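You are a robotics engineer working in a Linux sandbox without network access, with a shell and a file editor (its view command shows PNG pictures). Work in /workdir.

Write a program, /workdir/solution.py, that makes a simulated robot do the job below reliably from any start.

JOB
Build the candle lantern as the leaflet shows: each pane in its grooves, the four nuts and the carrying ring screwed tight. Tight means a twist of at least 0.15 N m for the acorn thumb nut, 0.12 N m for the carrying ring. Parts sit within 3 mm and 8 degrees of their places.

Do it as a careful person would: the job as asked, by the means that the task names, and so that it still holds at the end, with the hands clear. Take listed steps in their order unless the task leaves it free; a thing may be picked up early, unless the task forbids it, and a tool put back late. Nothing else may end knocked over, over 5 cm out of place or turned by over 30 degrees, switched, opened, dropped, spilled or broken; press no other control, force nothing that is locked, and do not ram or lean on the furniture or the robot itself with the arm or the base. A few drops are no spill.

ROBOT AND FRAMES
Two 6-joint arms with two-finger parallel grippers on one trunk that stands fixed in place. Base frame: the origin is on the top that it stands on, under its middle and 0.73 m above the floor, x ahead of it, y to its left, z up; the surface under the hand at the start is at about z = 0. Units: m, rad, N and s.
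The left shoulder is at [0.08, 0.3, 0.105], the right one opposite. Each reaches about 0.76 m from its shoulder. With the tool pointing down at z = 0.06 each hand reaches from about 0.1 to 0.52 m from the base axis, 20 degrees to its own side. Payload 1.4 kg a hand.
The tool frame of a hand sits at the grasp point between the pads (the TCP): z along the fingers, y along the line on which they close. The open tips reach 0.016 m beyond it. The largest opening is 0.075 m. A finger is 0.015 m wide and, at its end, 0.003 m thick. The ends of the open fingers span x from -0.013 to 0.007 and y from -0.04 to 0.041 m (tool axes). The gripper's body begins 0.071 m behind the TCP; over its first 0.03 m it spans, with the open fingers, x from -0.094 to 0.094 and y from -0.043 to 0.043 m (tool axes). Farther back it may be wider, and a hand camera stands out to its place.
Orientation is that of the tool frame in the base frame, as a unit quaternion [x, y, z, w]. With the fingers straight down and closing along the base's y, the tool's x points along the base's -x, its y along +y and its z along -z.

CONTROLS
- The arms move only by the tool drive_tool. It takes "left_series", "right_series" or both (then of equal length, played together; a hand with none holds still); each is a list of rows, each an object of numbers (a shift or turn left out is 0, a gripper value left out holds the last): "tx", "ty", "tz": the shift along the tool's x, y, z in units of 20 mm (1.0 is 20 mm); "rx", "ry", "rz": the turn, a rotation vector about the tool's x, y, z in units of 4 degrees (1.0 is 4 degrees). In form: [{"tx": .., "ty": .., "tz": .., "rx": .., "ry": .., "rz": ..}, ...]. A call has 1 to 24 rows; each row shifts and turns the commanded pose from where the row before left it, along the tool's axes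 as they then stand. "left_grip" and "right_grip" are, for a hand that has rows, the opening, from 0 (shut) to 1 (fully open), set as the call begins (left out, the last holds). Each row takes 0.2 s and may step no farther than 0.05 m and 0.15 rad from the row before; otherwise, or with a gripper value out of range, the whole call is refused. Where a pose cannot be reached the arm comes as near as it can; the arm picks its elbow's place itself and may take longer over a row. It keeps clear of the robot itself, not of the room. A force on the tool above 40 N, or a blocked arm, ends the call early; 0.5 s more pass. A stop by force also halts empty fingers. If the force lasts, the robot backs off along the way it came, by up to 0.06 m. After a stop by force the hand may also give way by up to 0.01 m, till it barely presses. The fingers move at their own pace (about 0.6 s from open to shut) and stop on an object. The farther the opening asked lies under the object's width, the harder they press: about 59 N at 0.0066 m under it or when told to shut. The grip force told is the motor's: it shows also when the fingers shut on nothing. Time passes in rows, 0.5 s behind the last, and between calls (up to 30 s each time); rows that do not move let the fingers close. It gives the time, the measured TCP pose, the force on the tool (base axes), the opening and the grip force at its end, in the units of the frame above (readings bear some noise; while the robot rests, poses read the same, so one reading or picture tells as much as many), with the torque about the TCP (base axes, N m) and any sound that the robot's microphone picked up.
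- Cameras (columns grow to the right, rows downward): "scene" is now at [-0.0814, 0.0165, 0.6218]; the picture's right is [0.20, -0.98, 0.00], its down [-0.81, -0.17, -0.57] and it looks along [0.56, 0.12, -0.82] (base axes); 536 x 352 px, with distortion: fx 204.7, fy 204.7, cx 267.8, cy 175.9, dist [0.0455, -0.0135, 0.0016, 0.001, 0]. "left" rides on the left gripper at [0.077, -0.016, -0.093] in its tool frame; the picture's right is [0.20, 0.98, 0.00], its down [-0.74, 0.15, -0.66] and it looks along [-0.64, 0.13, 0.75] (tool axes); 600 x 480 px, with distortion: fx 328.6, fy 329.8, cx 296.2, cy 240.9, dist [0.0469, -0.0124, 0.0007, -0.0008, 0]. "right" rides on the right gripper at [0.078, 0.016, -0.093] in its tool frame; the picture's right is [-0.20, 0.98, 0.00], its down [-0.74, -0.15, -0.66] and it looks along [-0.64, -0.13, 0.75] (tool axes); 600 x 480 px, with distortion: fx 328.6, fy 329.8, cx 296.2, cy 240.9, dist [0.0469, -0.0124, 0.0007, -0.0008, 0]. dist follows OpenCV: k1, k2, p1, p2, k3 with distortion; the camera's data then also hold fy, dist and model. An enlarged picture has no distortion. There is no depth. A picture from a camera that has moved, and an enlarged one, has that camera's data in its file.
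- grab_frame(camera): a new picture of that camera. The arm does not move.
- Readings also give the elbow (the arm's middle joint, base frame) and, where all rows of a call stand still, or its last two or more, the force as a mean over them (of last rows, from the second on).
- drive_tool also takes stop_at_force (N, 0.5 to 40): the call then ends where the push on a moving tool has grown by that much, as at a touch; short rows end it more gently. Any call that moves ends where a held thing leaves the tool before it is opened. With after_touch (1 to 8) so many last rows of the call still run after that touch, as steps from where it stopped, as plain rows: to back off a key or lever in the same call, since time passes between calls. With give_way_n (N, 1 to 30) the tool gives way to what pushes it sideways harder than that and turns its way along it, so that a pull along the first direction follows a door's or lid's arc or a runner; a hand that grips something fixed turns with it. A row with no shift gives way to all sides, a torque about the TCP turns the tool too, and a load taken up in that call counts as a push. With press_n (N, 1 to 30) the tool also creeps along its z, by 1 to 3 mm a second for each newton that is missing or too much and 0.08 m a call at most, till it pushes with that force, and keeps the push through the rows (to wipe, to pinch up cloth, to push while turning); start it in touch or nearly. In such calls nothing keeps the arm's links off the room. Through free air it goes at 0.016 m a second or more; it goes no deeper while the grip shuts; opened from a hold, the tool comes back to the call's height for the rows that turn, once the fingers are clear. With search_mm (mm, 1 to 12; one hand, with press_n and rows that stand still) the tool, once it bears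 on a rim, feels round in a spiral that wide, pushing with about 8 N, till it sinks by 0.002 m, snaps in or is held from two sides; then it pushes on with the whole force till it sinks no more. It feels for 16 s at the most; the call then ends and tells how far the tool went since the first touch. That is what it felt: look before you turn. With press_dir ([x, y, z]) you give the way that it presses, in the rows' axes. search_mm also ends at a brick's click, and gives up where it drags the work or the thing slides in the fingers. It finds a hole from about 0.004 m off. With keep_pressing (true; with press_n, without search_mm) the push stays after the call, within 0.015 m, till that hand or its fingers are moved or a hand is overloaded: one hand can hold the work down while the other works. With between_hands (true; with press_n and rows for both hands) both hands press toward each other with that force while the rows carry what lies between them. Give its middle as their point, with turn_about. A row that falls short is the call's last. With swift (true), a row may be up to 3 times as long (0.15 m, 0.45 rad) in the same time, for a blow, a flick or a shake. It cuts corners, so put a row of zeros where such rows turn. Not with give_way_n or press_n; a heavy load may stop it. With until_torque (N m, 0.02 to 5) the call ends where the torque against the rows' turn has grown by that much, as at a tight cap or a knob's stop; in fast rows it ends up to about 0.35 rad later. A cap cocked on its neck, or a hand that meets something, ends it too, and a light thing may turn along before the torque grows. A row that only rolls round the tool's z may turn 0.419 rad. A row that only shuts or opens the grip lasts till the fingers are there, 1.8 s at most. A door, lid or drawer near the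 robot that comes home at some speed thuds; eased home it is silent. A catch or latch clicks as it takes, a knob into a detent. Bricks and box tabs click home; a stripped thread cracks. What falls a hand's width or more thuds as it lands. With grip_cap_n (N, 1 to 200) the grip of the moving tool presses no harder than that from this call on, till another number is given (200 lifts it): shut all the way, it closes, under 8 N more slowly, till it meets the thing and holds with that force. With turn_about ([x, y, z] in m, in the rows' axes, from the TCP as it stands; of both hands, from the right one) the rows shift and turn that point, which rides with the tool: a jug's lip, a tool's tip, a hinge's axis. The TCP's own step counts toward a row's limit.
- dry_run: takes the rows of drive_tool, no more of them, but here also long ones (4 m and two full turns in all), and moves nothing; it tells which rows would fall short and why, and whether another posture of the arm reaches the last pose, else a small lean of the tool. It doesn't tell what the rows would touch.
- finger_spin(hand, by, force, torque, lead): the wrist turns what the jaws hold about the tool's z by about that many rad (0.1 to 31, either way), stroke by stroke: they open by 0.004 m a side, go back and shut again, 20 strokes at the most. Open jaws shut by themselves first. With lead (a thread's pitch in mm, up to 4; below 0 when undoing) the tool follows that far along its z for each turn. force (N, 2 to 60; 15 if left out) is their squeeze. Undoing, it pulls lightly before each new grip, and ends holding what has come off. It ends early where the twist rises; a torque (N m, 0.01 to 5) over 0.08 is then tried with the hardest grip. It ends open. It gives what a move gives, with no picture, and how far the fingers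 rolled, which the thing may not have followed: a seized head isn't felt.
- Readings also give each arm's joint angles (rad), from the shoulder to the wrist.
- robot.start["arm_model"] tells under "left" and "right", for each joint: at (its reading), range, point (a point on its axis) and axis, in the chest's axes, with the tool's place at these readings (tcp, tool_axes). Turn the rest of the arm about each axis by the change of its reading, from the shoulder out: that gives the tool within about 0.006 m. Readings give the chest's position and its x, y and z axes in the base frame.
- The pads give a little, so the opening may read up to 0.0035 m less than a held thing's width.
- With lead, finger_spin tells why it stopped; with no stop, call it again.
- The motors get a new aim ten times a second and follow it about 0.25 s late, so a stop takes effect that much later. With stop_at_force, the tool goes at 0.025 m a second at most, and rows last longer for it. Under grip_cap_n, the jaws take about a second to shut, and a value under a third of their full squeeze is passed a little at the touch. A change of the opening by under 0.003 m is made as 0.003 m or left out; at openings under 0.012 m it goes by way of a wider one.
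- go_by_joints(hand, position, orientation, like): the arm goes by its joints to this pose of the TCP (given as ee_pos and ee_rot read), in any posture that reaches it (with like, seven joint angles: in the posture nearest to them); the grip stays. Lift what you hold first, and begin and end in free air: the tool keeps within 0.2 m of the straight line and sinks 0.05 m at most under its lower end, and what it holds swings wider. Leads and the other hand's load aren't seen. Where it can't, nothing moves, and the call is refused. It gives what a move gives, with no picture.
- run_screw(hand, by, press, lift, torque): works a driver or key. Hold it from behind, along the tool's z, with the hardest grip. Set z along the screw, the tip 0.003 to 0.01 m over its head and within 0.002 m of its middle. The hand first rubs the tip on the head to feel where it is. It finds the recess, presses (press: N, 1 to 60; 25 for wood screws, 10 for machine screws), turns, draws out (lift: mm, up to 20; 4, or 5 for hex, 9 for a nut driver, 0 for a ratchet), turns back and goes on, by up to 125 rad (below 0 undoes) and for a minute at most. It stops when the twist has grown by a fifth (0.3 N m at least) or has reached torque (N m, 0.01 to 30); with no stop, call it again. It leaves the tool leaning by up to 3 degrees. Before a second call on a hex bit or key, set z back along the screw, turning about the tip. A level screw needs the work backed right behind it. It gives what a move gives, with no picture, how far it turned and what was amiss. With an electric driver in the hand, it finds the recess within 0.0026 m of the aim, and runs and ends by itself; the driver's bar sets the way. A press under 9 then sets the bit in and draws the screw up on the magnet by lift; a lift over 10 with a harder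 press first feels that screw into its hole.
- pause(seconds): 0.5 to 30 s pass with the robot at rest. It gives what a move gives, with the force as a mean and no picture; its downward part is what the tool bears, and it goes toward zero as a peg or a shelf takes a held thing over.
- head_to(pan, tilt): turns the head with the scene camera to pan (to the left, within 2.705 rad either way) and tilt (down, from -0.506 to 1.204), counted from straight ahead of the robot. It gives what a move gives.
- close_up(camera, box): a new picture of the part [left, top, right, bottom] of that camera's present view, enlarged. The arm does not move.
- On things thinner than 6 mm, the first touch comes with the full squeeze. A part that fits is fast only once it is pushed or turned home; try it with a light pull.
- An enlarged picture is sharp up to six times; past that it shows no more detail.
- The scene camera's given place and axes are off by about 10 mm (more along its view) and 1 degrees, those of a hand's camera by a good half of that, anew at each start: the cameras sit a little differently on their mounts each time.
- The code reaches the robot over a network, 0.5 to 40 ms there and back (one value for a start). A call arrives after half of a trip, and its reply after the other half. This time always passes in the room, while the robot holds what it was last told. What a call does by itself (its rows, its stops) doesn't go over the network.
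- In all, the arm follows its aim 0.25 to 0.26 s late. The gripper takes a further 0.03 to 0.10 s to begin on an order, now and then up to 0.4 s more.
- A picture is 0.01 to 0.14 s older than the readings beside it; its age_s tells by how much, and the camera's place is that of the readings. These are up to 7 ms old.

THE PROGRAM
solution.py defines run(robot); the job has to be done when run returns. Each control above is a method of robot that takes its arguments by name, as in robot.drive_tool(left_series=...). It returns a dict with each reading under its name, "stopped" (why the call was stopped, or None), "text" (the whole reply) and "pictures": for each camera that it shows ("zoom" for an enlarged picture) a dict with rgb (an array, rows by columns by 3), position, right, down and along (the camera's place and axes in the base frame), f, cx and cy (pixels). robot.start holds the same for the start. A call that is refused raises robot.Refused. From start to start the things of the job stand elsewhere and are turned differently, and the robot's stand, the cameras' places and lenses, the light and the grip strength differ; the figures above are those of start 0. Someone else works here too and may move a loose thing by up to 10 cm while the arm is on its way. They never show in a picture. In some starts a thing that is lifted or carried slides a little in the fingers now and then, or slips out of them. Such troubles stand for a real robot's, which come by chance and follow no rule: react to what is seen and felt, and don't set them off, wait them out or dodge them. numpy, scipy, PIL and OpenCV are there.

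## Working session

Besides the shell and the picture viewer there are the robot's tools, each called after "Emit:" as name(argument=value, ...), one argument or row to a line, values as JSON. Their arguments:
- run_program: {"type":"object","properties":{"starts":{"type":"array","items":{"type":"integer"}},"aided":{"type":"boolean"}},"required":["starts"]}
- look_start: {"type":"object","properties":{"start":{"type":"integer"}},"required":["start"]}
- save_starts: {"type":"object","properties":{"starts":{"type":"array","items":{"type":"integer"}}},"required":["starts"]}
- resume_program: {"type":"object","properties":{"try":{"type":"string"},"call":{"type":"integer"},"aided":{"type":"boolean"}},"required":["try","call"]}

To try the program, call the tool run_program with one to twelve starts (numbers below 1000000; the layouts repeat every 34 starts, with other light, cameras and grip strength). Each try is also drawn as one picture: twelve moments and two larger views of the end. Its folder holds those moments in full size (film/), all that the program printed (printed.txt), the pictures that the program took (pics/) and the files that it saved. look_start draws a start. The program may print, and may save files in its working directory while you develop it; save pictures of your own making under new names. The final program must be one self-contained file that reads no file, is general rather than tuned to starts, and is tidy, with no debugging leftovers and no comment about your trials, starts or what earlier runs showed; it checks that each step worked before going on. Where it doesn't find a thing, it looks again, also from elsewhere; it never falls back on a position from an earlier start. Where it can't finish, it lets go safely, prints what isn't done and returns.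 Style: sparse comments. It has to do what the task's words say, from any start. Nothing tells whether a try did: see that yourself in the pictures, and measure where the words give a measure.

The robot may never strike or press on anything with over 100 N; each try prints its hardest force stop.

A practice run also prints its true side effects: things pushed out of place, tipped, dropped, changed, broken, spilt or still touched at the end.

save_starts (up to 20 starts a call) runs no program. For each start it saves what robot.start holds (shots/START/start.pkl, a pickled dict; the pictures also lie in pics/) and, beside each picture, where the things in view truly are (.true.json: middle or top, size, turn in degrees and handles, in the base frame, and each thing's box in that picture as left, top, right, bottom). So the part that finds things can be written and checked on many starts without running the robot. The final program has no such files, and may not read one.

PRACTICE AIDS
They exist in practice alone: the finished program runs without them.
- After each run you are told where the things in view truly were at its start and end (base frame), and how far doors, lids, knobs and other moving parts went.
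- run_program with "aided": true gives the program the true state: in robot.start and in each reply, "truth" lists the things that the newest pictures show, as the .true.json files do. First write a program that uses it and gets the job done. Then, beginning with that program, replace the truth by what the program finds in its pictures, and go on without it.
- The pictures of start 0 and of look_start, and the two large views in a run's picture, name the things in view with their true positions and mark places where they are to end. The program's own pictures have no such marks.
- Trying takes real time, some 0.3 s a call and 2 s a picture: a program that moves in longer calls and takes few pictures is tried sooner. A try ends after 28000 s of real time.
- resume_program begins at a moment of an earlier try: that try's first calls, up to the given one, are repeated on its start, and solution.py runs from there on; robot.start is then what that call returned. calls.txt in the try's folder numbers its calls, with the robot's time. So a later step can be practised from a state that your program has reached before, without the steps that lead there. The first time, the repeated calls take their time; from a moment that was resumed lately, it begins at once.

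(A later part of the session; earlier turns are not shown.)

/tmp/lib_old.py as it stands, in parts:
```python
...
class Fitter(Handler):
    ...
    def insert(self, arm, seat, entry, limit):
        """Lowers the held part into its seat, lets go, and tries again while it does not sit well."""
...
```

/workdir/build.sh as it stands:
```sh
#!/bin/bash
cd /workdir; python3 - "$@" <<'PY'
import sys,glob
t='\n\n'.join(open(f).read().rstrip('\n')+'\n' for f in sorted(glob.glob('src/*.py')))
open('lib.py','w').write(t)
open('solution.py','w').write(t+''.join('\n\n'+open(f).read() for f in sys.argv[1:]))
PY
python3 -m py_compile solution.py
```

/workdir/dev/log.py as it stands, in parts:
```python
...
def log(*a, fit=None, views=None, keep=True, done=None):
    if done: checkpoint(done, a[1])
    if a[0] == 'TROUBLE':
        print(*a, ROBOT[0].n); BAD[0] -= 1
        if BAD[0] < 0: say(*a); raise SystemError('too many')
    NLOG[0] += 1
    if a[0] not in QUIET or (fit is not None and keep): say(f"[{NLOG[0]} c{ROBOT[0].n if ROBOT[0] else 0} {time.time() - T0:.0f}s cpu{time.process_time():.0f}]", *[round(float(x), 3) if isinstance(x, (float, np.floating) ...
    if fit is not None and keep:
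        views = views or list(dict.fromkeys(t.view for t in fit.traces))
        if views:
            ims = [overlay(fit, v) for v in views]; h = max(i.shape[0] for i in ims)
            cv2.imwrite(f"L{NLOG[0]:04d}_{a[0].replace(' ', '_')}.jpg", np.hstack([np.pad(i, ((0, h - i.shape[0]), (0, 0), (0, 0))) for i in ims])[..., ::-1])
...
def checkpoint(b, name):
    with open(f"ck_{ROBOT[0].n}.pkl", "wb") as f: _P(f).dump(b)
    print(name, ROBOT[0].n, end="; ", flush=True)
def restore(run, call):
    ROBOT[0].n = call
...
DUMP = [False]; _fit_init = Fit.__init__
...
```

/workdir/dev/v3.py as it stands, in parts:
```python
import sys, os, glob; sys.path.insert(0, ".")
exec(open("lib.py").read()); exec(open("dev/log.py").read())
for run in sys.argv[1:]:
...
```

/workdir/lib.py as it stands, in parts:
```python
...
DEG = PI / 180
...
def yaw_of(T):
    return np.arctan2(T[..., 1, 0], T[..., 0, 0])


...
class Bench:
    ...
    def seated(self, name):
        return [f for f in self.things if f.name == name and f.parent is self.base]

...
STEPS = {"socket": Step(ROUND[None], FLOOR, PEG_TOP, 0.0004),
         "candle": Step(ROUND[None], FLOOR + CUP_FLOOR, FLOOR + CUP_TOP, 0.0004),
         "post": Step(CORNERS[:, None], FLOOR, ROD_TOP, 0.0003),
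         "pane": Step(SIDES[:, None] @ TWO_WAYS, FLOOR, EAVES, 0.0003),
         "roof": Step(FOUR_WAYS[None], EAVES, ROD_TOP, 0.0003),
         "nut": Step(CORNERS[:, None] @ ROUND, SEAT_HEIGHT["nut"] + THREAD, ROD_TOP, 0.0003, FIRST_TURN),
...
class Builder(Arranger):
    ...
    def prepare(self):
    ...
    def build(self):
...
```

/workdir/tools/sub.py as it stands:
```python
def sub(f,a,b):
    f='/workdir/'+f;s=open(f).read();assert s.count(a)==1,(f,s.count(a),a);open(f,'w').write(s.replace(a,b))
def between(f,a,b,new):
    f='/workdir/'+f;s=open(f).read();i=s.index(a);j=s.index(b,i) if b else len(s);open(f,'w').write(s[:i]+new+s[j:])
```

```bash
cd /workdir && cat src/50_detect.py
```

```text
# ----------------------------------------------------------- finding things

WORKSPACE = np.array(list(itertools.product((-0.1, 0.66), (-0.66, 0.66), (0, 0.1))))
LYING = shift(-POST_LENGTH / 2, 0, POST_HALF) @ turn(Y, PI / 2) @ turn(Z, PI)
IN_SLOT = spread(0.7, 0.4, 0.1, 2.5, 0.2, 0.3)
COUNTS = {"roof": 1, "pane": 4, "post": 4, "socket": 1, "candle": 1, "ring": 1, "nut": 4}
# How each part can stand on the table, and the turns that change its look.
RESTS = {"base": (np.eye(4), degrees(0, 85, 5)), "roof": (np.eye(4), degrees(0, 85, 5)),
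         "post": (LYING, degrees(-90, 85, 5)),
         "socket": (np.eye(4), [0]), "candle": (np.eye(4), [0]), "nut": (np.eye(4), [0]),
         "ring": (np.eye(4), degrees(0, 165, 15)), "rack": (np.eye(4), degrees(0, 355, 5)),
         "pane": (np.eye(4), degrees(0, 175, 5))}


def table_grid(step):
    return np.column_stack(grid(*(np.arange(WORKSPACE[0, k], WORKSPACE[-1, k], step) for k in (X, Y)), [0.0]))


def quadratic(u, v):
    return np.stack([1 + 0 * u, u, v, u * u, u * v, v * v], -1)


def freedom(part, mm, deg):
    """Standard deviations of the pose of a part that rests on the table."""
    up = abs(part.pose[2, :3]) > 0.7
    sigma = np.r_[np.where(up, 0.1, mm) * MM, np.where(up, deg, 0.1) * DEG]
    if part.name == "pane":
        sigma[3] = 2.5 * DEG
    return sigma


class Finder:
    """Looks for parts in one view by their colour and outline."""

    def __init__(self, view, known):
        self.view, self.known = view, list(known)
        logs = np.log(cv2.GaussianBlur(view.rgb.astype(np.float32), (0, 0), 0.8) + 10)
        floor = self.in_sight(table_grid(0.01))
        if len(floor) < 20:
            raise Trouble("the table is out of sight")
        uv = view.project(floor)
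        seen, terms = view.sample(uv[None], logs)[0], quadratic(*(uv / view.size - 0.5).T)
        off = seen - np.median(seen, 0)
        for tolerance in (0.2, 0.12, 0.1):
            weighted = terms.T / (1 + np.sum(off ** 2, 1) / tolerance ** 2) ** 2
            surface = np.linalg.solve(weighted @ terms + np.diag([0, 1, 1, 3, 3, 3]), weighted @ seen)
            off = seen - terms @ surface
        table = quadratic(*np.meshgrid(*[np.linspace(-0.5, 0.5, 40)] * 2)) @ surface
        r, g, b = np.moveaxis(logs - cv2.resize(table.astype(np.float32), view.size), 2, 0)
        light, red, yellow = (r + g + b) / 3, r - g, g - b
        self.maps = {DARK: ramp(-light, 0, 0.35) * ramp(-yellow, 0.02, 0.11),
                     COPPER: ramp(red, 0.12, 0.26) * ramp(red - yellow, -0.08, 0.04),
                     BRASS: ramp(yellow, 0.08, 0.24) * ramp(yellow - red, -0.05, 0.07),
                     WAX: ramp(light - 2 * red, 0.1, 0.3) * ramp(-red, -0.02, 0.03)}
        self.maps[AMBER] = self.maps[BRASS]

    @property
    def eye(self):
        return self.view.frame.pose[:3, 3]

    def in_sight(self, points, image=None):
        local = apply(inv(self.view.frame.pose), points)
        uv = self.view.pixel(local)
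        keep = (local[:, 2] > 0.04) & self.view.inside(uv)
        if image is not None:
            keep[keep] = image[tuple(np.rint(uv[keep]).astype(int).T[::-1])] > 0.35
        points, solids = points[keep], Solids(self.known, self.known, None)
        first = [solids.cast(self.eye, part)[0] for part in np.array_split(points, len(points) // 1500 + 1)]
        return points[np.concatenate(first) > norm(points - self.eye)]

    def guesses(self, shape, rests, count):
        """The poses at which the picture best shows the shape's material inside its outline and none outside."""
        stuff, anchor = shape.stuff[0], shape.core
        image, size = self.maps[stuff], norm(np.ptp(shape.corners, axis=0))
        step = np.clip(size / 40, 0.0015, 0.004)
        seeds = self.in_sight(table_grid(step) + [0, 0, apply(rests[0], anchor)[2]], cv2.blur(image, (5, 5)))
        cells = np.unique(np.floor(seeds / 0.06), axis=0, return_inverse=True)[1].ravel()
        found = []
        for cell in np.unique(cells):
            points = seeds[cells == cell]
            if len(points) < 6:
                continue
            middle, uv = points.mean(0), np.rint(self.view.project(points)).astype(np.int32)
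            for rest in rests:
                body = Frame("guess", shift(*middle - apply(rest, anchor)) @ rest, shape=shape)
                bands = self.bands(body, max(step, 0.0018)) - self.view.project(middle)
                index = np.clip(uv[:, None, None] + np.rint(bands).astype(np.int32), 0, self.view.size - 1)
                score = image[index[..., 1], index[..., 0]].mean(2) @ [1, -1]
                found.append((score.max(), shift(*points[score.argmax()] - middle) @ body.T))
        best = []
        for score, T in sorted(found, key=lambda item: -item[0]):
            if score > 0.3 and len(best) < count and all(norm(apply(T, anchor) - apply(B, anchor)) > 0.018 for _, B in best):
                best.append((score, T))
        return best

    def bands(self, body, width):
        rows, _, faint = visible_outline(body, self.eye, Solids([body], clear=None))
        rows = rows[(rows[:, 9] == body.shape.stuff[0]) & ~faint]
        if body.shape.stuff[0] == WAX:  # in the shade it looks like the table
            height = apply(body.T, rows[:, :3])[:, 2]
            rows = rows[height > 0.45 * height.max()]
        rows = rows[np.linspace(0, len(rows) - 1, 50).astype(int)]
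        points, R = apply(body.T, rows[:, :3]), body.T[:3, :3]
        across = unit(np.cross(rows[:, 3:6] @ R.T, points - self.eye))
        across *= width * np.sign(np.sum(across * (rows[:, 6:9] @ R.T), 1))[:, None]
        return self.view.project(np.array([points - across, points + across]))

    def confirm(self, parts, free):
        fit = Fit([self.view], [parts], free, self.known, [1])
        return fit.quality(*parts)

    def find(self, name, count):
        """Up to count parts of this kind, besides the known things."""
        rest, yaws = RESTS[name]
        rated = []
        for score, T in self.guesses(SHAPES[name], turn(Z, yaws) @ rest, count + 3):
            part = Frame(name, T, shape=SHAPES[name])
            quality = self.confirm([part], {part: freedom(part, 3, 4)})
            log("guess", name, score, quality, part.T[:2, 3])
            if quality > 0.5 and score + quality > 1.15:
                rated.append((score + quality, part))
        parts = []
        for _, part in sorted(rated, key=lambda item: -item[0]):
            inner = apply(part.T, part.shape.core)
            if len(parts) < count and all(f.shape.distance(apply(inv(f.pose), inner)) > 0.003 for f in self.known):
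                parts.append(part)
                self.known.append(part)
        return parts

    def find_rack(self, slots):
        """The rack, by the panes that stand in these slots, and those panes."""
        loaded = Shape()
        for T in slots:
            loaded.solid(apply(T, SHAPES["pane"].corners), AMBER, cloud=False)
        loaded.solid(SHAPES["rack"].corners, WOOD, False, False)
        best, found = 1.0, []
        for score, T in self.guesses(loaded, turn(Z, RESTS["rack"][1]), 3):
            rack = Frame("rack", T, shape=SHAPES["rack"])
            panes = [Frame("pane", slot, rack, SHAPES["pane"]) for slot in slots]
            free = {rack: freedom(rack, 4, 3), **{pane: IN_SLOT for pane in panes}}
            quality = self.confirm([rack] + panes, free)
            log("guess", "rack", score, quality, rack.T[:2, 3])
            if score + quality > best:
                best, found = score + quality, [rack] + panes
        self.known += found
        return found

    def find_leaflet(self):
        """A wall that rises from the near edge of the big white sheet."""
        white = cv2.morphologyEx(np.uint8(self.maps[WAX] > 0.5), cv2.MORPH_CLOSE, np.ones((7, 7)))
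        points = table_grid(0.004)
        points = self.in_sight(points[points[:, 0] > 0.4], cv2.morphologyEx(white, cv2.MORPH_OPEN, np.ones((9, 9))))
        edge = np.array([points[points[:, 1] == y][0] for y in np.unique(points[:, 1])])
        if len(edge) < 25:
            return []
        a, b = edge[:-20], edge[20:]
        normals = unit(np.cross(b - a, [0, 0, 1]))
        on_line = abs(np.einsum("kij,kj->ki", edge - a[:, None], normals)) < 0.005
        k = on_line.sum(1).argmax()
        ends = edge[on_line[k]][[0, -1]]
        half = norm(ends[1] - ends[0]) / 2 + 0.015
        corners = [(x + 0.15 * z, y, z) for x in (0, 0.1) for y in (-half, half) for z in (0, 0.3)]
        pose = flat(*ends.mean(0)[:2], np.arctan2(normals[k, 1], normals[k, 0]))
        self.known.append(Frame("leaflet", pose, shape=Shape().solid(corners, PAPER, outline=False)))
        return self.known[-1:]
```

```bash
cd /workdir && cat > dev/r3.py <<'E'
@guarded
def run(robot):
    DUMP[0] = False; BAD[0] = 4
    b = Builder(robot); b.prepare()
    log("calibrated", b.misses, b.base.T[:2, 3], yaw_of(b.base.T) / DEG)
    checkpoint(b, "prepared"); DUMP[0] = True
    b.build()
    print("FINISHED", robot.n)
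E
python3 - <<'E'
import sys;sys.path.insert(0,'/workdir/tools')
from sub import *
sub('dev/log.py','''    print(name, ROBOT[0].n, end="; ", flush=True)\n''','')
sub('dev/log.py','if done: checkpoint(done, a[1])','if done: checkpoint(done, a[1]); a += (" ".join(f"{n[:2]}{len(done.seated(n))}" for n in STEPS), "t%d" % ROBOT[0].last["clock"])')
E
./build.sh dev/log.py dev/r3.py
```

```text
(no output)
```

Emit:
run_program(
  starts=[0,2,3,4,5,7,9,10,13,16,17],
)

```text
start 0: the program ran to its end; ended at 202 s after 115 calls; force stops 0; side effects: none; picture: runs/038_start0/film.png
truly, at the start (base frame, m): lantern base middle [0.246, 0.109, 0.079], turned 95.0 degrees; candle socket middle [0.496, 0.198, 0.018], turned -89.0 degrees; wax candle middle [0.359, 0.291, 0.032], turned 129.0 degrees; grooved corner post middle [0.248, 0.288, 0.01], turned -66.0 degrees; amber pane middle [0.182, -0.125, 0.067], turned -104.0 degrees; grooved corner post middle [0.449, 0.373, 0.01], turned -59.0 degrees; amber pane middle [0.228, -0.137, 0.067], turned -104.0 degrees; grooved corner post middle [0.239, 0.398, 0.01], turned -110.0 degrees; amber pane middle [0.264, -0.145, 0.067], turned -104.0 degrees; grooved corner post middle [0.235, 0.554, 0.01], turned -99.0 degrees; amber pane middle [0.304, -0.156, 0.067], turned -104.0 degrees; lantern roof middle [0.513, 0.001, 0.037], turned 63.0 degrees; acorn thumb nut middle [0.091, 0.071, 0.015], turned 15.0 degrees; acorn thumb nut middle [0.25, -0.008, 0.015], turned -25.0 degrees; acorn thumb nut middle [0.384, 0.226, 0.015], turned -138.0 degrees; acorn thumb nut middle [0.363, 0.055, 0.015], turned -9.0 degrees
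truly, at the end (base frame, m): lantern base middle [0.26, 0.087, 0.079], turned 76.0 degrees; candle socket middle [0.544, 0.176, 0.018], turned -90.0 degrees; wax candle middle [0.359, 0.291, 0.032], turned 129.0 degrees; grooved corner post middle [0.248, 0.288, 0.01], turned -66.0 degrees; amber pane middle [0.182, -0.125, 0.067], turned -104.0 degrees; grooved corner post middle [0.449, 0.373, 0.01], turned -59.0 degrees; amber pane middle [0.228, -0.137, 0.067], turned -104.0 degrees; grooved corner post middle [0.239, 0.398, 0.01], turned -110.0 degrees; amber pane middle [0.264, -0.145, 0.067], turned -104.0 degrees; grooved corner post middle [0.235, 0.554, 0.01], turned -99.0 degrees; amber pane middle [0.304, -0.156, 0.067], turned -104.0 degrees; lantern roof middle [0.513, 0.001, 0.037], turned 63.0 degrees; acorn thumb nut middle [0.091, 0.071, 0.015], turned 15.0 degrees; acorn thumb nut middle [0.398, -0.055, 0.015], turned 41.0 degrees; acorn thumb nut middle [0.384, 0.226, 0.015], turned -138.0 degrees; acorn thumb nut middle [0.42, 0.092, 0.015], turned 14.0 degrees
e "solution.py", line 2353, in build
    self.persist(self.place_base)
  File "solution.py", line 2331, in persist
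    log("done", action.__name__, done=self)
  File "solution.py", line 2377, in log
    if done: checkpoint(done, a[1]); a += (" ".join(f"{n[:2]}{len(done.seated(n))}" for n in STEPS), "t%d" % ROBOT[0].last["clock"])
KeyError: 'clock'

start 2: the program ran to its end; ended at 99 s after 59 calls; force stops 0; side effects: none; picture: runs/038_start2/film.png
truly, at the start (base frame, m): lantern base middle [0.304, 0.036, 0.079], turned -83.0 degrees; candle socket middle [0.467, 0.204, 0.018], turned -10.0 degrees; wax candle middle [0.269, -0.094, 0.032], turned -137.0 degrees; grooved corner post middle [0.307, 0.221, 0.01], turned -122.0 degrees; amber pane middle [0.258, -0.304, 0.067], turned -93.0 degrees; grooved corner post middle [0.444, 0.286, 0.01], turned -67.0 degrees; amber pane middle [0.309, -0.309, 0.067], turned -93.0 degrees; grooved corner post middle [0.252, 0.299, 0.01], turned -93.0 degrees; amber pane middle [0.342, -0.308, 0.067], turned -93.0 degrees; amber pane middle [0.384, -0.311, 0.067], turned -93.0 degrees; lantern roof middle [0.465, 0.05, 0.037], turned -90.0 degrees; acorn thumb nut middle [0.127, 0.054, 0.015], turned -122.0 degrees; acorn thumb nut middle [0.193, 0.065, 0.015], turned 106.0 degrees; acorn thumb nut middle [0.382, -0.168, 0.015], turned -32.0 degrees; acorn thumb nut middle [0.099, -0.144, 0.015], turned 85.0 degrees; carrying ring middle [0.439, -0.051, 0.029], turned 7.0 degrees
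truly, at the end (base frame, m): lantern base middle [0.304, 0.036, 0.079], turned -83.0 degrees; candle socket middle [0.467, 0.204, 0.018], turned -10.0 degrees; wax candle middle [0.269, -0.094, 0.032], turned -137.0 degrees; grooved corner post middle [0.307, 0.221, 0.01], turned -122.0 degrees; amber pane middle [0.258, -0.304, 0.067], turned -93.0 degrees; grooved corner post middle [0.444, 0.286, 0.01], turned -67.0 degrees; amber pane middle [0.309, -0.309, 0.067], turned -93.0 degrees; grooved corner post middle [0.252, 0.299, 0.01], turned -93.0 degrees; amber pane middle [0.342, -0.308, 0.067], turned -93.0 degrees; grooved corner post middle [0.24, 0.442, 0.01], turned -59.0 degrees; amber pane middle [0.384, -0.311, 0.067], turned -93.0 degrees; lantern roof middle [0.465, 0.05, 0.037], turned -90.0 degrees; acorn thumb nut middle [0.127, 0.054, 0.015], turned -122.0 degrees; acorn thumb nut middle [0.193, 0.065, 0.015], turned 106.0 degrees; acorn thumb nut middle [0.382, -0.168, 0.015], turned -32.0 degrees; acorn thumb nut middle [0.099, -0.144, 0.015], turned 85.0 degrees
e "solution.py", line 2353, in build
    self.persist(self.place_base)
  File "solution.py", line 2331, in persist
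    log("done", action.__name__, done=self)
  File "solution.py", line 2377, in log
    if done: checkpoint(done, a[1]); a += (" ".join(f"{n[:2]}{len(done.seated(n))}" for n in STEPS), "t%d" % ROBOT[0].last["clock"])
KeyError: 'clock'

start 3: the program ran to its end; ended at 127 s after 80 calls; force stops 0; side effects: none; picture: runs/038_start3/film.png
truly, at the start (base frame, m): lantern base middle [0.268, -0.115, 0.079], turned 101.0 degrees; candle socket middle [0.211, 0.083, 0.018], turned -75.0 degrees; wax candle middle [0.526, 0.093, 0.032], turned -158.0 degrees; grooved corner post middle [0.427, 0.089, 0.01], turned -114.0 degrees; amber pane middle [0.361, -0.38, 0.067], turned -89.0 degrees; grooved corner post middle [0.273, 0.212, 0.01], turned -100.0 degrees; amber pane middle [0.408, -0.379, 0.067], turned -89.0 degrees; grooved corner post middle [0.42, 0.209, 0.01], turned -111.0 degrees; amber pane middle [0.445, -0.378, 0.067], turned -89.0 degrees; grooved corner post middle [0.464, 0.27, 0.01], turned -94.0 degrees; amber pane middle [0.487, -0.377, 0.067], turned -89.0 degrees; lantern roof middle [0.477, -0.042, 0.037], turned 177.0 degrees; acorn thumb nut middle [0.491, -0.205, 0.015], turned -61.0 degrees; acorn thumb nut middle [0.322, -0.486, 0.015], turned -166.0 degrees; acorn thumb nut middle [0.274, -0.255, 0.015], turned -172.0 degrees; acorn thumb nut middle [0.135, -0.159, 0.015], turned -147.0 degrees
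truly, at the end (base frame, m): lantern base middle [0.275, -0.098, 0.079], turned 104.0 degrees; candle socket middle [0.211, 0.083, 0.018], turned -75.0 degrees; wax candle middle [0.526, 0.093, 0.032], turned -158.0 degrees; grooved corner post middle [0.427, 0.089, 0.01], turned -114.0 degrees; amber pane middle [0.361, -0.38, 0.067], turned -89.0 degrees; grooved corner post middle [0.273, 0.212, 0.01], turned -100.0 degrees; amber pane middle [0.408, -0.379, 0.067], turned -89.0 degrees; grooved corner post middle [0.42, 0.209, 0.01], turned -111.0 degrees; amber pane middle [0.445, -0.378, 0.067], turned -89.0 degrees; grooved corner post middle [0.464, 0.27, 0.01], turned -94.0 degrees; amber pane middle [0.487, -0.377, 0.067], turned -89.0 degrees; lantern roof middle [0.477, -0.042, 0.037], turned 177.0 degrees; acorn thumb nut middle [0.491, -0.205, 0.015], turned -61.0 degrees; acorn thumb nut middle [0.322, -0.486, 0.015], turned -166.0 degrees; acorn thumb nut middle [0.274, -0.255, 0.015], turned -172.0 degrees; acorn thumb nut middle [0.135, -0.159, 0.015], turned -147.0 degrees
e "solution.py", line 2353, in build
    self.persist(self.place_base)
  File "solution.py", line 2331, in persist
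    log("done", action.__name__, done=self)
  File "solution.py", line 2377, in log
    if done: checkpoint(done, a[1]); a += (" ".join(f"{n[:2]}{len(done.seated(n))}" for n in STEPS), "t%d" % ROBOT[0].last["clock"])
KeyError: 'clock'

start 4: the program ran to its end; ended at 137 s after 81 calls; force stops 0; side effects: none; picture: runs/038_start4/film.png
truly, at the start (base frame, m): lantern base middle [0.301, -0.118, 0.079], turned -101.0 degrees; candle socket middle [0.202, 0.016, 0.018], turned 165.0 degrees; wax candle middle [0.423, 0.088, 0.032], turned -55.0 degrees; grooved corner post middle [0.294, 0.138, 0.01], turned -125.0 degrees; amber pane middle [0.154, -0.39, 0.067], turned -111.0 degrees; grooved corner post middle [0.459, 0.192, 0.01], turned -64.0 degrees; amber pane middle [0.198, -0.408, 0.067], turned -111.0 degrees; grooved corner post middle [0.276, 0.231, 0.01], turned -75.0 degrees; amber pane middle [0.232, -0.421, 0.067], turned -111.0 degrees; grooved corner post middle [0.287, 0.344, 0.01], turned -75.0 degrees; amber pane middle [0.271, -0.436, 0.067], turned -111.0 degrees; lantern roof middle [0.465, -0.05, 0.037], turned -90.0 degrees; acorn thumb nut middle [0.38, -0.301, 0.015], turned 100.0 degrees; acorn thumb nut middle [0.319, -0.247, 0.015], turned -62.0 degrees; acorn thumb nut middle [0.174, -0.069, 0.015], turned 48.0 degrees; acorn thumb nut middle [0.159, -0.174, 0.015], turned -7.0 degrees
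truly, at the end (base frame, m): lantern base middle [0.314, -0.103, 0.079], turned -86.0 degrees; candle socket middle [0.202, 0.016, 0.018], turned 165.0 degrees; wax candle middle [0.423, 0.088, 0.032], turned -55.0 degrees; grooved corner post middle [0.294, 0.138, 0.01], turned -125.0 degrees; amber pane middle [0.154, -0.39, 0.067], turned -111.0 degrees; grooved corner post middle [0.459, 0.192, 0.01], turned -64.0 degrees; amber pane middle [0.198, -0.408, 0.067], turned -111.0 degrees; grooved corner post middle [0.276, 0.231, 0.01], turned -75.0 degrees; amber pane middle [0.232, -0.421, 0.067], turned -111.0 degrees; grooved corner post middle [0.287, 0.344, 0.01], turned -75.0 degrees; amber pane middle [0.271, -0.436, 0.067], turned -111.0 degrees; lantern roof middle [0.465, -0.05, 0.037], turned -90.0 degrees; acorn thumb nut middle [0.38, -0.301, 0.015], turned 100.0 degrees; acorn thumb nut middle [0.319, -0.247, 0.015], turned -62.0 degrees; acorn thumb nut middle [0.174, -0.069, 0.015], turned 48.0 degrees; acorn thumb nut middle [0.159, -0.174, 0.015], turned -7.0 degrees
e "solution.py", line 2353, in build
    self.persist(self.place_base)
  File "solution.py", line 2331, in persist
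    log("done", action.__name__, done=self)
  File "solution.py", line 2377, in log
    if done: checkpoint(done, a[1]); a += (" ".join(f"{n[:2]}{len(done.seated(n))}" for n in STEPS), "t%d" % ROBOT[0].last["clock"])
KeyError: 'clock'

start 5: the program ran to its end; ended at 92 s after 58 calls; force stops 0; side effects: none; picture: runs/038_start5/film.png
truly, at the start (base frame, m): lantern base middle [0.274, -0.102, 0.079], turned 18.0 degrees; candle socket middle [0.293, 0.079, 0.018], turned -14.0 degrees; wax candle middle [0.147, -0.021, 0.032], turned 78.0 degrees; grooved corner post middle [0.458, 0.148, 0.01], turned -102.0 degrees; amber pane middle [0.314, -0.369, 0.067], turned -76.0 degrees; grooved corner post middle [0.461, 0.208, 0.01], turned -98.0 degrees; amber pane middle [0.36, -0.358, 0.067], turned -76.0 degrees; grooved corner post middle [0.226, 0.239, 0.01], turned -70.0 degrees; amber pane middle [0.396, -0.349, 0.067], turned -76.0 degrees; grooved corner post middle [0.429, 0.314, 0.01], turned -95.0 degrees; amber pane middle [0.437, -0.339, 0.067], turned -76.0 degrees; lantern roof middle [0.45, -0.026, 0.037], turned -81.0 degrees; acorn thumb nut middle [0.173, 0.07, 0.015], turned 104.0 degrees; acorn thumb nut middle [0.49, -0.136, 0.015], turned 176.0 degrees; acorn thumb nut middle [0.195, -0.431, 0.015], turned 34.0 degrees; acorn thumb nut middle [0.231, -0.296, 0.015], turned 164.0 degrees
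truly, at the end (base frame, m): lantern base middle [0.274, -0.102, 0.079], turned 18.0 degrees; candle socket middle [0.293, 0.079, 0.018], turned -14.0 degrees; wax candle middle [0.147, -0.021, 0.032], turned 78.0 degrees; grooved corner post middle [0.458, 0.148, 0.01], turned -102.0 degrees; amber pane middle [0.314, -0.369, 0.067], turned -76.0 degrees; grooved corner post middle [0.461, 0.208, 0.01], turned -98.0 degrees; amber pane middle [0.36, -0.358, 0.067], turned -76.0 degrees; grooved corner post middle [0.226, 0.239, 0.01], turned -70.0 degrees; amber pane middle [0.396, -0.349, 0.067], turned -76.0 degrees; grooved corner post middle [0.429, 0.314, 0.01], turned -95.0 degrees; amber pane middle [0.437, -0.339, 0.067], turned -76.0 degrees; lantern roof middle [0.45, -0.026, 0.037], turned -81.0 degrees; acorn thumb nut middle [0.173, 0.07, 0.015], turned 104.0 degrees; acorn thumb nut middle [0.49, -0.136, 0.015], turned 176.0 degrees; acorn thumb nut middle [0.195, -0.431, 0.015], turned 34.0 degrees; acorn thumb nut middle [0.231, -0.296, 0.015], turned 164.0 degrees
e "solution.py", line 2353, in build
    self.persist(self.place_base)
  File "solution.py", line 2331, in persist
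    log("done", action.__name__, done=self)
  File "solution.py", line 2377, in log
    if done: checkpoint(done, a[1]); a += (" ".join(f"{n[:2]}{len(done.seated(n))}" for n in STEPS), "t%d" % ROBOT[0].last["clock"])
KeyError: 'clock'

start 7: the program ran to its end; ended at 61 s after 33 calls; force stops 0; side effects: none; picture: runs/038_start7/film.png
truly, at the start (base frame, m): lantern base middle [0.234, -0.159, 0.079], turned 168.0 degrees; candle socket middle [0.062, -0.139, 0.018], turned -51.0 degrees; wax candle middle [0.35, 0.239, 0.032], turned -173.0 degrees; grooved corner post middle [0.388, 0.009, 0.01], turned -124.0 degrees; amber pane middle [0.275, -0.514, 0.067], turned -89.0 degrees; grooved corner post middle [0.182, 0.032, 0.01], turned -73.0 degrees; amber pane middle [0.323, -0.512, 0.067], turned -89.0 degrees; grooved corner post middle [0.294, 0.165, 0.01], turned -100.0 degrees; amber pane middle [0.359, -0.512, 0.067], turned -89.0 degrees; grooved corner post middle [0.25, 0.246, 0.01], turned -124.0 degrees; amber pane middle [0.401, -0.511, 0.067], turned -89.0 degrees; lantern roof middle [0.415, -0.141, 0.037], turned -78.0 degrees; acorn thumb nut middle [0.14, -0.049, 0.015], turned -1.0 degrees; acorn thumb nut middle [0.251, -0.316, 0.015], turned -162.0 degrees; acorn thumb nut middle [0.359, -0.336, 0.015], turned 133.0 degrees; carrying ring middle [0.408, -0.273, 0.029], turned 32.0 degrees
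truly, at the end (base frame, m): lantern base middle [0.234, -0.159, 0.079], turned 168.0 degrees; candle socket middle [0.062, -0.139, 0.018], turned -51.0 degrees; wax candle middle [0.35, 0.239, 0.032], turned -173.0 degrees; grooved corner post middle [0.388, 0.009, 0.01], turned -124.0 degrees; amber pane middle [0.275, -0.514, 0.067], turned -89.0 degrees; grooved corner post middle [0.182, 0.032, 0.01], turned -73.0 degrees; amber pane middle [0.323, -0.512, 0.067], turned -89.0 degrees; grooved corner post middle [0.294, 0.165, 0.01], turned -100.0 degrees; amber pane middle [0.359, -0.512, 0.067], turned -89.0 degrees; grooved corner post middle [0.25, 0.246, 0.01], turned -124.0 degrees; amber pane middle [0.401, -0.511, 0.067], turned -89.0 degrees; lantern roof middle [0.415, -0.141, 0.037], turned -78.0 degrees; acorn thumb nut middle [0.14, -0.049, 0.015], turned -1.0 degrees; acorn thumb nut middle [0.251, -0.316, 0.015], turned -162.0 degrees; acorn thumb nut middle [0.188, -0.378, 0.015], turned 88.0 degrees; acorn thumb nut middle [0.359, -0.336, 0.015], turned 133.0 degrees
  return _methods._mean(a, axis=axis, dtype=dtype,
  ret = um.true_divide(
py/_core/fromnumeric.py", line 1439, in argmin
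    return _wrapfunc(a, 'argmin', axis=axis, out=out, **kwds)
    return bound(*args, **kwds)
ValueError: attempt to get argmin of an empty sequence

start 9: the program ran to its end; ended at 139 s after 81 calls; force stops 0; side effects: none; picture: runs/038_start9/film.png
truly, at the start (base frame, m): lantern base middle [0.301, -0.086, 0.079], turned -101.0 degrees; candle socket middle [0.135, 0.183, 0.018], turned 169.0 degrees; wax candle middle [0.433, -0.277, 0.032], turned -37.0 degrees; grooved corner post middle [0.264, 0.046, 0.01], turned -110.0 degrees; amber pane middle [0.263, -0.411, 0.067], turned -83.0 degrees; grooved corner post middle [0.424, 0.172, 0.01], turned -90.0 degrees; amber pane middle [0.31, -0.405, 0.067], turned -83.0 degrees; grooved corner post middle [0.394, 0.247, 0.01], turned -76.0 degrees; amber pane middle [0.346, -0.4, 0.067], turned -83.0 degrees; grooved corner post middle [0.29, 0.352, 0.01], turned -84.0 degrees; amber pane middle [0.388, -0.395, 0.067], turned -83.0 degrees; lantern roof middle [0.469, -0.074, 0.037], turned -95.0 degrees; acorn thumb nut middle [0.478, -0.338, 0.015], turned 136.0 degrees; acorn thumb nut middle [0.191, -0.016, 0.015], turned -70.0 degrees; acorn thumb nut middle [0.283, -0.21, 0.015], turned 22.0 degrees; acorn thumb nut middle [0.439, -0.219, 0.015], turned 24.0 degrees
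truly, at the end (base frame, m): lantern base middle [0.307, -0.083, 0.079], turned -96.0 degrees; candle socket middle [0.135, 0.183, 0.018], turned 169.0 degrees; wax candle middle [0.433, -0.277, 0.032], turned -37.0 degrees; grooved corner post middle [0.264, 0.046, 0.01], turned -110.0 degrees; amber pane middle [0.263, -0.411, 0.067], turned -83.0 degrees; grooved corner post middle [0.424, 0.172, 0.01], turned -90.0 degrees; amber pane middle [0.31, -0.405, 0.067], turned -83.0 degrees; grooved corner post middle [0.394, 0.247, 0.01], turned -76.0 degrees; amber pane middle [0.346, -0.4, 0.067], turned -83.0 degrees; grooved corner post middle [0.29, 0.352, 0.01], turned -84.0 degrees; amber pane middle [0.388, -0.395, 0.067], turned -83.0 degrees; lantern roof middle [0.469, -0.074, 0.037], turned -95.0 degrees; acorn thumb nut middle [0.478, -0.338, 0.015], turned 136.0 degrees; acorn thumb nut middle [0.191, -0.016, 0.015], turned -70.0 degrees; acorn thumb nut middle [0.283, -0.21, 0.015], turned 22.0 degrees; acorn thumb nut middle [0.439, -0.219, 0.015], turned 24.0 degrees
e "solution.py", line 2353, in build
    self.persist(self.place_base)
  File "solution.py", line 2331, in persist
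    log("done", action.__name__, done=self)
  File "solution.py", line 2377, in log
    if done: checkpoint(done, a[1]); a += (" ".join(f"{n[:2]}{len(done.seated(n))}" for n in STEPS), "t%d" % ROBOT[0].last["clock"])
KeyError: 'clock'

start 10: the program ran to its end; ended at 92 s after 59 calls; force stops 0; side effects: none; picture: runs/038_start10/film.png
truly, at the start (base frame, m): lantern base middle [0.268, -0.002, 0.079], turned -8.0 degrees; candle socket middle [0.192, 0.197, 0.018], turned -44.0 degrees; wax candle middle [0.294, -0.186, 0.032], turned -51.0 degrees; grooved corner post middle [0.424, 0.173, 0.01], turned -105.0 degrees; amber pane middle [0.39, -0.264, 0.067], turned -129.0 degrees; grooved corner post middle [0.338, 0.228, 0.01], turned -93.0 degrees; amber pane middle [0.427, -0.294, 0.067], turned -129.0 degrees; grooved corner post middle [0.277, 0.311, 0.01], turned -91.0 degrees; amber pane middle [0.455, -0.317, 0.067], turned -129.0 degrees; grooved corner post middle [0.231, 0.391, 0.01], turned -121.0 degrees; amber pane middle [0.488, -0.343, 0.067], turned -129.0 degrees; lantern roof middle [0.442, 0.009, 0.037], turned -169.0 degrees; acorn thumb nut middle [0.501, -0.128, 0.015], turned -146.0 degrees; acorn thumb nut middle [0.23, -0.118, 0.015], turned -79.0 degrees; acorn thumb nut middle [0.555, -0.136, 0.015], turned 123.0 degrees; acorn thumb nut middle [0.351, -0.111, 0.015], turned 69.0 degrees
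truly, at the end (base frame, m): lantern base middle [0.268, -0.002, 0.079], turned -8.0 degrees; candle socket middle [0.192, 0.197, 0.018], turned -44.0 degrees; wax candle middle [0.294, -0.186, 0.032], turned -51.0 degrees; grooved corner post middle [0.424, 0.173, 0.01], turned -105.0 degrees; amber pane middle [0.39, -0.264, 0.067], turned -129.0 degrees; grooved corner post middle [0.338, 0.228, 0.01], turned -93.0 degrees; amber pane middle [0.427, -0.294, 0.067], turned -129.0 degrees; grooved corner post middle [0.277, 0.311, 0.01], turned -91.0 degrees; amber pane middle [0.455, -0.317, 0.067], turned -129.0 degrees; grooved corner post middle [0.231, 0.391, 0.01], turned -121.0 degrees; amber pane middle [0.488, -0.343, 0.067], turned -129.0 degrees; lantern roof middle [0.442, 0.009, 0.037], turned -169.0 degrees; acorn thumb nut middle [0.501, -0.128, 0.015], turned -146.0 degrees; acorn thumb nut middle [0.23, -0.118, 0.015], turned -79.0 degrees; acorn thumb nut middle [0.555, -0.136, 0.015], turned 123.0 degrees; acorn thumb nut middle [0.351, -0.111, 0.015], turned 69.0 degrees
e "solution.py", line 2353, in build
    self.persist(self.place_base)
  File "solution.py", line 2331, in persist
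    log("done", action.__name__, done=self)
  File "solution.py", line 2377, in log
    if done: checkpoint(done, a[1]); a += (" ".join(f"{n[:2]}{len(done.seated(n))}" for n in STEPS), "t%d" % ROBOT[0].last["clock"])
KeyError: 'clock'

start 13: the program ran to its end; ended at 128 s after 80 calls; force stops 0; side effects: none; picture: runs/038_start13/film.png
truly, at the start (base frame, m): lantern base middle [0.303, -0.124, 0.079], turned 179.0 degrees; candle socket middle [0.116, -0.159, 0.018], turned 62.0 degrees; wax candle middle [0.288, 0.133, 0.032], turned -57.0 degrees; grooved corner post middle [0.227, -0.012, 0.01], turned -91.0 degrees; amber pane middle [0.307, -0.433, 0.067], turned -98.0 degrees; grooved corner post middle [0.27, 0.059, 0.01], turned -105.0 degrees; amber pane middle [0.354, -0.439, 0.067], turned -98.0 degrees; grooved corner post middle [0.447, 0.15, 0.01], turned -107.0 degrees; amber pane middle [0.39, -0.444, 0.067], turned -98.0 degrees; grooved corner post middle [0.24, 0.248, 0.01], turned -122.0 degrees; amber pane middle [0.432, -0.45, 0.067], turned -98.0 degrees; lantern roof middle [0.47, -0.195, 0.037], turned -88.0 degrees; acorn thumb nut middle [0.315, -0.557, 0.015], turned 145.0 degrees; acorn thumb nut middle [0.595, -0.37, 0.015], turned -43.0 degrees; acorn thumb nut middle [0.194, -0.106, 0.015], turned 21.0 degrees; acorn thumb nut middle [0.333, -0.291, 0.015], turned 175.0 degrees
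truly, at the end (base frame, m): lantern base middle [0.3, -0.114, 0.079], turned -172.0 degrees; candle socket middle [0.116, -0.159, 0.018], turned 62.0 degrees; wax candle middle [0.288, 0.133, 0.032], turned -57.0 degrees; grooved corner post middle [0.227, -0.012, 0.01], turned -91.0 degrees; amber pane middle [0.307, -0.433, 0.067], turned -98.0 degrees; grooved corner post middle [0.27, 0.059, 0.01], turned -105.0 degrees; amber pane middle [0.354, -0.439, 0.067], turned -98.0 degrees; grooved corner post middle [0.447, 0.15, 0.01], turned -107.0 degrees; amber pane middle [0.39, -0.444, 0.067], turned -98.0 degrees; grooved corner post middle [0.24, 0.248, 0.01], turned -122.0 degrees; amber pane middle [0.432, -0.45, 0.067], turned -98.0 degrees; lantern roof middle [0.47, -0.195, 0.037], turned -88.0 degrees; acorn thumb nut middle [0.315, -0.557, 0.015], turned 145.0 degrees; acorn thumb nut middle [0.595, -0.37, 0.015], turned -43.0 degrees; acorn thumb nut middle [0.194, -0.106, 0.015], turned 21.0 degrees; acorn thumb nut middle [0.333, -0.291, 0.015], turned 175.0 degrees
e "solution.py", line 2353, in build
    self.persist(self.place_base)
  File "solution.py", line 2331, in persist
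    log("done", action.__name__, done=self)
  File "solution.py", line 2377, in log
    if done: checkpoint(done, a[1]); a += (" ".join(f"{n[:2]}{len(done.seated(n))}" for n in STEPS), "t%d" % ROBOT[0].last["clock"])
KeyError: 'clock'

start 16: the program ran to its end; ended at 129 s after 81 calls; force stops 0; side effects: none; picture: runs/038_start16/film.png
truly, at the start (base frame, m): lantern base middle [0.173, -0.044, 0.079], turned 14.0 degrees; candle socket middle [-0.002, 0.136, 0.018], turned -110.0 degrees; wax candle middle [0.424, 0.226, 0.032], turned -146.0 degrees; grooved corner post middle [0.178, 0.19, 0.01], turned -65.0 degrees; amber pane middle [0.312, -0.159, 0.067], turned -76.0 degrees; grooved corner post middle [0.186, 0.312, 0.01], turned -81.0 degrees; amber pane middle [0.358, -0.147, 0.067], turned -76.0 degrees; grooved corner post middle [0.247, 0.359, 0.01], turned -90.0 degrees; amber pane middle [0.394, -0.139, 0.067], turned -76.0 degrees; grooved corner post middle [0.312, 0.411, 0.01], turned -83.0 degrees; amber pane middle [0.435, -0.129, 0.067], turned -76.0 degrees; lantern roof middle [0.373, 0.092, 0.037], turned 79.0 degrees; acorn thumb nut middle [0.037, -0.112, 0.015], turned 71.0 degrees; acorn thumb nut middle [0.063, -0.056, 0.015], turned -85.0 degrees; acorn thumb nut middle [-0.035, -0.17, 0.015], turned 107.0 degrees; acorn thumb nut middle [0.087, 0.073, 0.015], turned -120.0 degrees
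truly, at the end (base frame, m): lantern base middle [0.189, -0.045, 0.079], turned 25.0 degrees; candle socket middle [-0.002, 0.136, 0.018], turned -110.0 degrees; wax candle middle [0.424, 0.226, 0.032], turned -146.0 degrees; grooved corner post middle [0.178, 0.19, 0.01], turned -65.0 degrees; amber pane middle [0.312, -0.159, 0.067], turned -76.0 degrees; grooved corner post middle [0.186, 0.312, 0.01], turned -81.0 degrees; amber pane middle [0.358, -0.147, 0.067], turned -76.0 degrees; grooved corner post middle [0.247, 0.359, 0.01], turned -90.0 degrees; amber pane middle [0.394, -0.139, 0.067], turned -76.0 degrees; grooved corner post middle [0.312, 0.411, 0.01], turned -83.0 degrees; amber pane middle [0.435, -0.129, 0.067], turned -76.0 degrees; lantern roof middle [0.373, 0.092, 0.037], turned 79.0 degrees; acorn thumb nut middle [0.037, -0.112, 0.015], turned 71.0 degrees; acorn thumb nut middle [0.063, -0.056, 0.015], turned -85.0 degrees; acorn thumb nut middle [-0.035, -0.17, 0.015], turned 107.0 degrees; acorn thumb nut middle [0.087, 0.073, 0.015], turned -120.0 degrees
e "solution.py", line 2353, in build
    self.persist(self.place_base)
  File "solution.py", line 2331, in persist
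    log("done", action.__name__, done=self)
  File "solution.py", line 2377, in log
    if done: checkpoint(done, a[1]); a += (" ".join(f"{n[:2]}{len(done.seated(n))}" for n in STEPS), "t%d" % ROBOT[0].last["clock"])
KeyError: 'clock'

start 17: the program ran to its end; ended at 62 s after 32 calls; force stops 0; side effects: none; picture: runs/038_start17/film.png
truly, at the start (base frame, m): lantern base middle [0.144, -0.077, 0.079], turned -86.0 degrees; candle socket middle [0.14, -0.212, 0.018], turned -85.0 degrees; wax candle middle [0.336, -0.361, 0.032], turned -150.0 degrees; grooved corner post middle [0.305, 0.053, 0.01], turned -88.0 degrees; amber pane middle [0.385, -0.481, 0.067], turned -95.0 degrees; grooved corner post middle [0.466, 0.051, 0.01], turned -86.0 degrees; amber pane middle [0.432, -0.486, 0.067], turned -95.0 degrees; grooved corner post middle [0.424, 0.13, 0.01], turned -95.0 degrees; amber pane middle [0.468, -0.489, 0.067], turned -95.0 degrees; grooved corner post middle [0.285, 0.251, 0.01], turned -87.0 degrees; amber pane middle [0.51, -0.493, 0.067], turned -95.0 degrees; lantern roof middle [0.349, -0.145, 0.037], turned -90.0 degrees; acorn thumb nut middle [0.276, -0.347, 0.015], turned 70.0 degrees; acorn thumb nut middle [0.152, -0.565, 0.015], turned 59.0 degrees; acorn thumb nut middle [0.445, -0.052, 0.015], turned 171.0 degrees; acorn thumb nut middle [0.552, -0.319, 0.015], turned -179.0 degrees
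truly, at the end (base frame, m): lantern base middle [0.144, -0.077, 0.079], turned -86.0 degrees; candle socket middle [0.14, -0.212, 0.018], turned -85.0 degrees; wax candle middle [0.336, -0.361, 0.032], turned -150.0 degrees; grooved corner post middle [0.305, 0.053, 0.01], turned -88.0 degrees; amber pane middle [0.385, -0.481, 0.067], turned -95.0 degrees; grooved corner post middle [0.466, 0.051, 0.01], turned -86.0 degrees; amber pane middle [0.432, -0.486, 0.067], turned -95.0 degrees; grooved corner post middle [0.424, 0.13, 0.01], turned -95.0 degrees; amber pane middle [0.468, -0.489, 0.067], turned -95.0 degrees; grooved corner post middle [0.285, 0.251, 0.01], turned -87.0 degrees; amber pane middle [0.51, -0.493, 0.067], turned -95.0 degrees; lantern roof middle [0.349, -0.145, 0.037], turned -90.0 degrees; acorn thumb nut middle [0.276, -0.347, 0.015], turned 70.0 degrees; acorn thumb nut middle [0.152, -0.565, 0.015], turned 59.0 degrees; acorn thumb nut middle [0.445, -0.052, 0.015], turned 171.0 degrees; acorn thumb nut middle [0.552, -0.319, 0.015], turned -179.0 degrees
  return _methods._mean(a, axis=axis, dtype=dtype,
  ret = um.true_divide(
py/_core/fromnumeric.py", line 1439, in argmin
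    return _wrapfunc(a, 'argmin', axis=axis, out=out, **kwds)
    return bound(*args, **kwds)
ValueError: attempt to get argmin of an empty sequence
```

```bash
cd /workdir; for s in 0 3 4 9 13 16 5; do echo "== $s"; grep -v "locate\|at grip\|gripped\|room" runs/038_start$s/log.txt | cut -c1-170; done; cat runs/038_start7/log.txt runs/038_start17/log.txt | cut -c1-200; tail -2 runs/038_start3/calls.txt | cut -c1-300; grep -rn "\"time\"\|'time'" dev/*.py *.py | head -3
```

```text
== 0
[33 c13 53s cpu12] survey {'roof': 1, 'pane': 4, 'post': 4, 'socket': 1, 'candle': 1, 'ring': 1, 'nut': 4}
[79 c59 180s cpu23] survey {'roof': 1, 'pane': 4, 'post': 4, 'socket': 1, 'candle': 1, 'ring': 1, 'nut': 4}
[80 c59 180s cpu23] calibrated [5.85 1.09 1.85 1.12 5.44 2.44 1.86 2.12 1.21 2.53 1.99 3.61 2.45 1.16 1.38 1.15 0.38 1.58 1.28] [0.25 0.11] 4.291
[81 c59 181s cpu24] site 0 [0.25 0.11] 4.291
[82 c59 186s cpu27] drag [0.26 0.08] -17.121 [] right 0.113
[123 c103 313s cpu31] dragged [-0.4 -1.3  1.7] [-1.56  3.8   1.7  -0.81  0.17 -0.26]
[151 c115 341s cpu39] survey {'roof': 1, 'pane': 4, 'post': 4, 'socket': 1, 'candle': 1, 'ring': 1, 'nut': 4}
[152 c115 341s cpu39] site 0.546 [0.26 0.09] -14.223
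== 3
[30 c12 53s cpu14] survey {'roof': 1, 'pane': 4, 'post': 4, 'socket': 1, 'candle': 1, 'ring': 1, 'nut': 4}
[73 c58 175s cpu24] survey {'roof': 1, 'pane': 4, 'post': 4, 'socket': 1, 'candle': 1, 'ring': 1, 'nut': 4}
[74 c58 175s cpu24] calibrated [4.89 2.   1.36 1.65 1.01 1.2  0.56 2.75 2.14 4.26 2.35 2.44 1.44 3.27 2.58 3.77 0.24 1.42 1.59] [ 0.28 -0.11] 11.357
[75 c58 176s cpu24] site 0.453 [ 0.28 -0.11] 11.357
[76 c58 177s cpu26] drag [ 0.29 -0.09] 13.517 [] left 0.073
[96 c68 209s cpu27] dragged [ 5.  -7.5 -0.2] [-2.04 -2.17  4.12  0.91 -0.64  0.68]
[121 c80 243s cpu36] survey {'roof': 1, 'pane': 4, 'post': 4, 'socket': 1, 'candle': 1, 'ring': 1, 'nut': 4}
[122 c80 243s cpu36] site 0.613 [ 0.28 -0.1 ] 14.309
== 4
[30 c13 40s cpu12] survey {'roof': 1, 'pane': 4, 'post': 4, 'socket': 1, 'candle': 1, 'ring': 1, 'nut': 4}
[74 c60 174s cpu23] survey {'roof': 1, 'pane': 4, 'post': 4, 'socket': 1, 'candle': 1, 'ring': 1, 'nut': 4}
[75 c60 174s cpu23] calibrated [9.45 1.1  2.15 2.52 1.02 1.61 1.51 1.45 4.98 0.88 1.02 0.97 1.94 1.24 2.94 2.11 0.24 2.03 1.47] [ 0.29 -0.12] 79.796
[76 c60 175s cpu24] site 0.469 [ 0.29 -0.12] 79.796
[77 c60 176s cpu25] drag [ 0.31 -0.1 ] 97.591 [] left 0.113
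[96 c69 210s cpu26] dragged [ 2.3 -5.9 -0.9] [-0.83 -3.05  2.57  0.96 -0.12  1.05]
[123 c81 237s cpu34] survey {'roof': 1, 'pane': 4, 'post': 4, 'socket': 1, 'candle': 1, 'ring': 1, 'nut': 4}
[124 c81 237s cpu34] site 0.898 [ 0.31 -0.1 ] 94.703
== 9
[29 c13 52s cpu13] survey {'roof': 1, 'pane': 4, 'post': 4, 'socket': 1, 'candle': 1, 'ring': 1, 'nut': 4}
[71 c59 183s cpu23] survey {'roof': 1, 'pane': 4, 'post': 4, 'socket': 1, 'candle': 1, 'ring': 1, 'nut': 4}
[72 c59 183s cpu23] calibrated [1.94 0.8  2.06 1.63 1.38 1.56 1.53 1.91 0.68 1.83 3.16 1.05 1.   1.37 1.31 2.18 0.4  1.55 1.03] [ 0.31 -0.09] 78.431
[73 c59 184s cpu24] site 0.466 [ 0.31 -0.09] 78.431
[74 c59 185s cpu25] drag [ 0.31 -0.08] 86.607 [] left 0.113
[95 c69 215s cpu26] dragged [-6.9  4.3  0.3] [-2.42 -4.32  3.06  1.14 -0.77  1.1 ]
[119 c81 243s cpu34] survey {'roof': 1, 'pane': 4, 'post': 4, 'socket': 1, 'candle': 1, 'ring': 1, 'nut': 4}
[120 c81 243s cpu34] site 0.608 [ 0.31 -0.08] 83.618
== 13
[27 c12 53s cpu13] survey {'roof': 1, 'pane': 4, 'post': 4, 'socket': 1, 'candle': 1, 'ring': 1, 'nut': 4}
[70 c58 189s cpu23] survey {'roof': 1, 'pane': 4, 'post': 4, 'socket': 1, 'candle': 1, 'ring': 1, 'nut': 4}
[71 c58 189s cpu23] calibrated [1.15 1.64 1.26 1.1  1.16 1.75 2.39 2.17 1.87 4.77 2.37 2.75 2.31 1.94 2.24 2.43 0.25 1.04 1.3 ] [ 0.3  -0.12] -0.576
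[72 c58 189s cpu23] site 0.0 [ 0.3  -0.12] -0.576
[73 c58 190s cpu24] drag [ 0.3  -0.11] 8.009 [] left 0.073
[94 c68 223s cpu25] dragged [ 4.8 -3.9  0.6] [-0.78  1.84  2.03  0.07 -0.1   0.3 ]
[121 c80 251s cpu32] survey {'roof': 1, 'pane': 4, 'post': 4, 'socket': 1, 'candle': 1, 'ring': 1, 'nut': 4}
[122 c80 251s cpu32] site 0.702 [ 0.3  -0.11] 7.873
== 16
[31 c13 50s cpu10] survey {'roof': 1, 'pane': 4, 'post': 4, 'socket': 1, 'candle': 1, 'ring': 1, 'nut': 4}
[75 c59 188s cpu21] survey {'roof': 1, 'pane': 4, 'post': 4, 'socket': 1, 'candle': 1, 'ring': 1, 'nut': 4}
[76 c59 188s cpu21] calibrated [1.42 3.15 1.28 1.15 1.76 1.32 1.19 1.06 1.63 1.5  4.48 1.17 1.27 1.05 1.93 2.38 0.43 0.84 1.15] [ 0.17 -0.04] 13.504
[77 c59 188s cpu22] site 0.0 [ 0.17 -0.04] 13.504
[78 c59 189s cpu23] drag [ 0.2  -0.04] 23.159 [] left 0.073
[101 c69 225s cpu25] dragged [-0.2 -3.8 -0.5] [-0.87 -4.62  3.05  1.51 -0.55  0.5 ]
[128 c81 253s cpu31] survey {'roof': 1, 'pane': 4, 'post': 4, 'socket': 1, 'candle': 1, 'ring': 1, 'nut': 4}
[129 c81 253s cpu32] site 0.526 [ 0.19 -0.04] 24.61
== 5
[31 c12 39s cpu12] survey {'roof': 1, 'pane': 4, 'post': 4, 'socket': 1, 'candle': 1, 'ring': 1, 'nut': 4}
[73 c58 169s cpu24] survey {'roof': 1, 'pane': 4, 'post': 4, 'socket': 1, 'candle': 1, 'ring': 1, 'nut': 4}
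[74 c58 169s cpu24] calibrated [4.05 1.   2.19 3.01 3.14 2.31 1.24 1.23 1.26 0.87 1.03 1.58 1.27 2.18 0.9  0.97 0.11 1.4  2.01] [ 0.27 -0.1 ] 18.65
[75 c58 170s cpu24] site 0.678 [ 0.27 -0.1 ] 18.65
[28 c13 36s cpu10] survey {'roof': 1, 'pane': 4, 'post': 4, 'socket': 1, 'candle': 1, 'ring': 1, 'nut': 4}
[29 c12 51s cpu13] survey {'roof': 1, 'pane': 4, 'post': 4, 'socket': 1, 'candle': 1, 'ring': 1, 'nut': 3}
79 126.5 s close_up
80 126.5 s close_up
```

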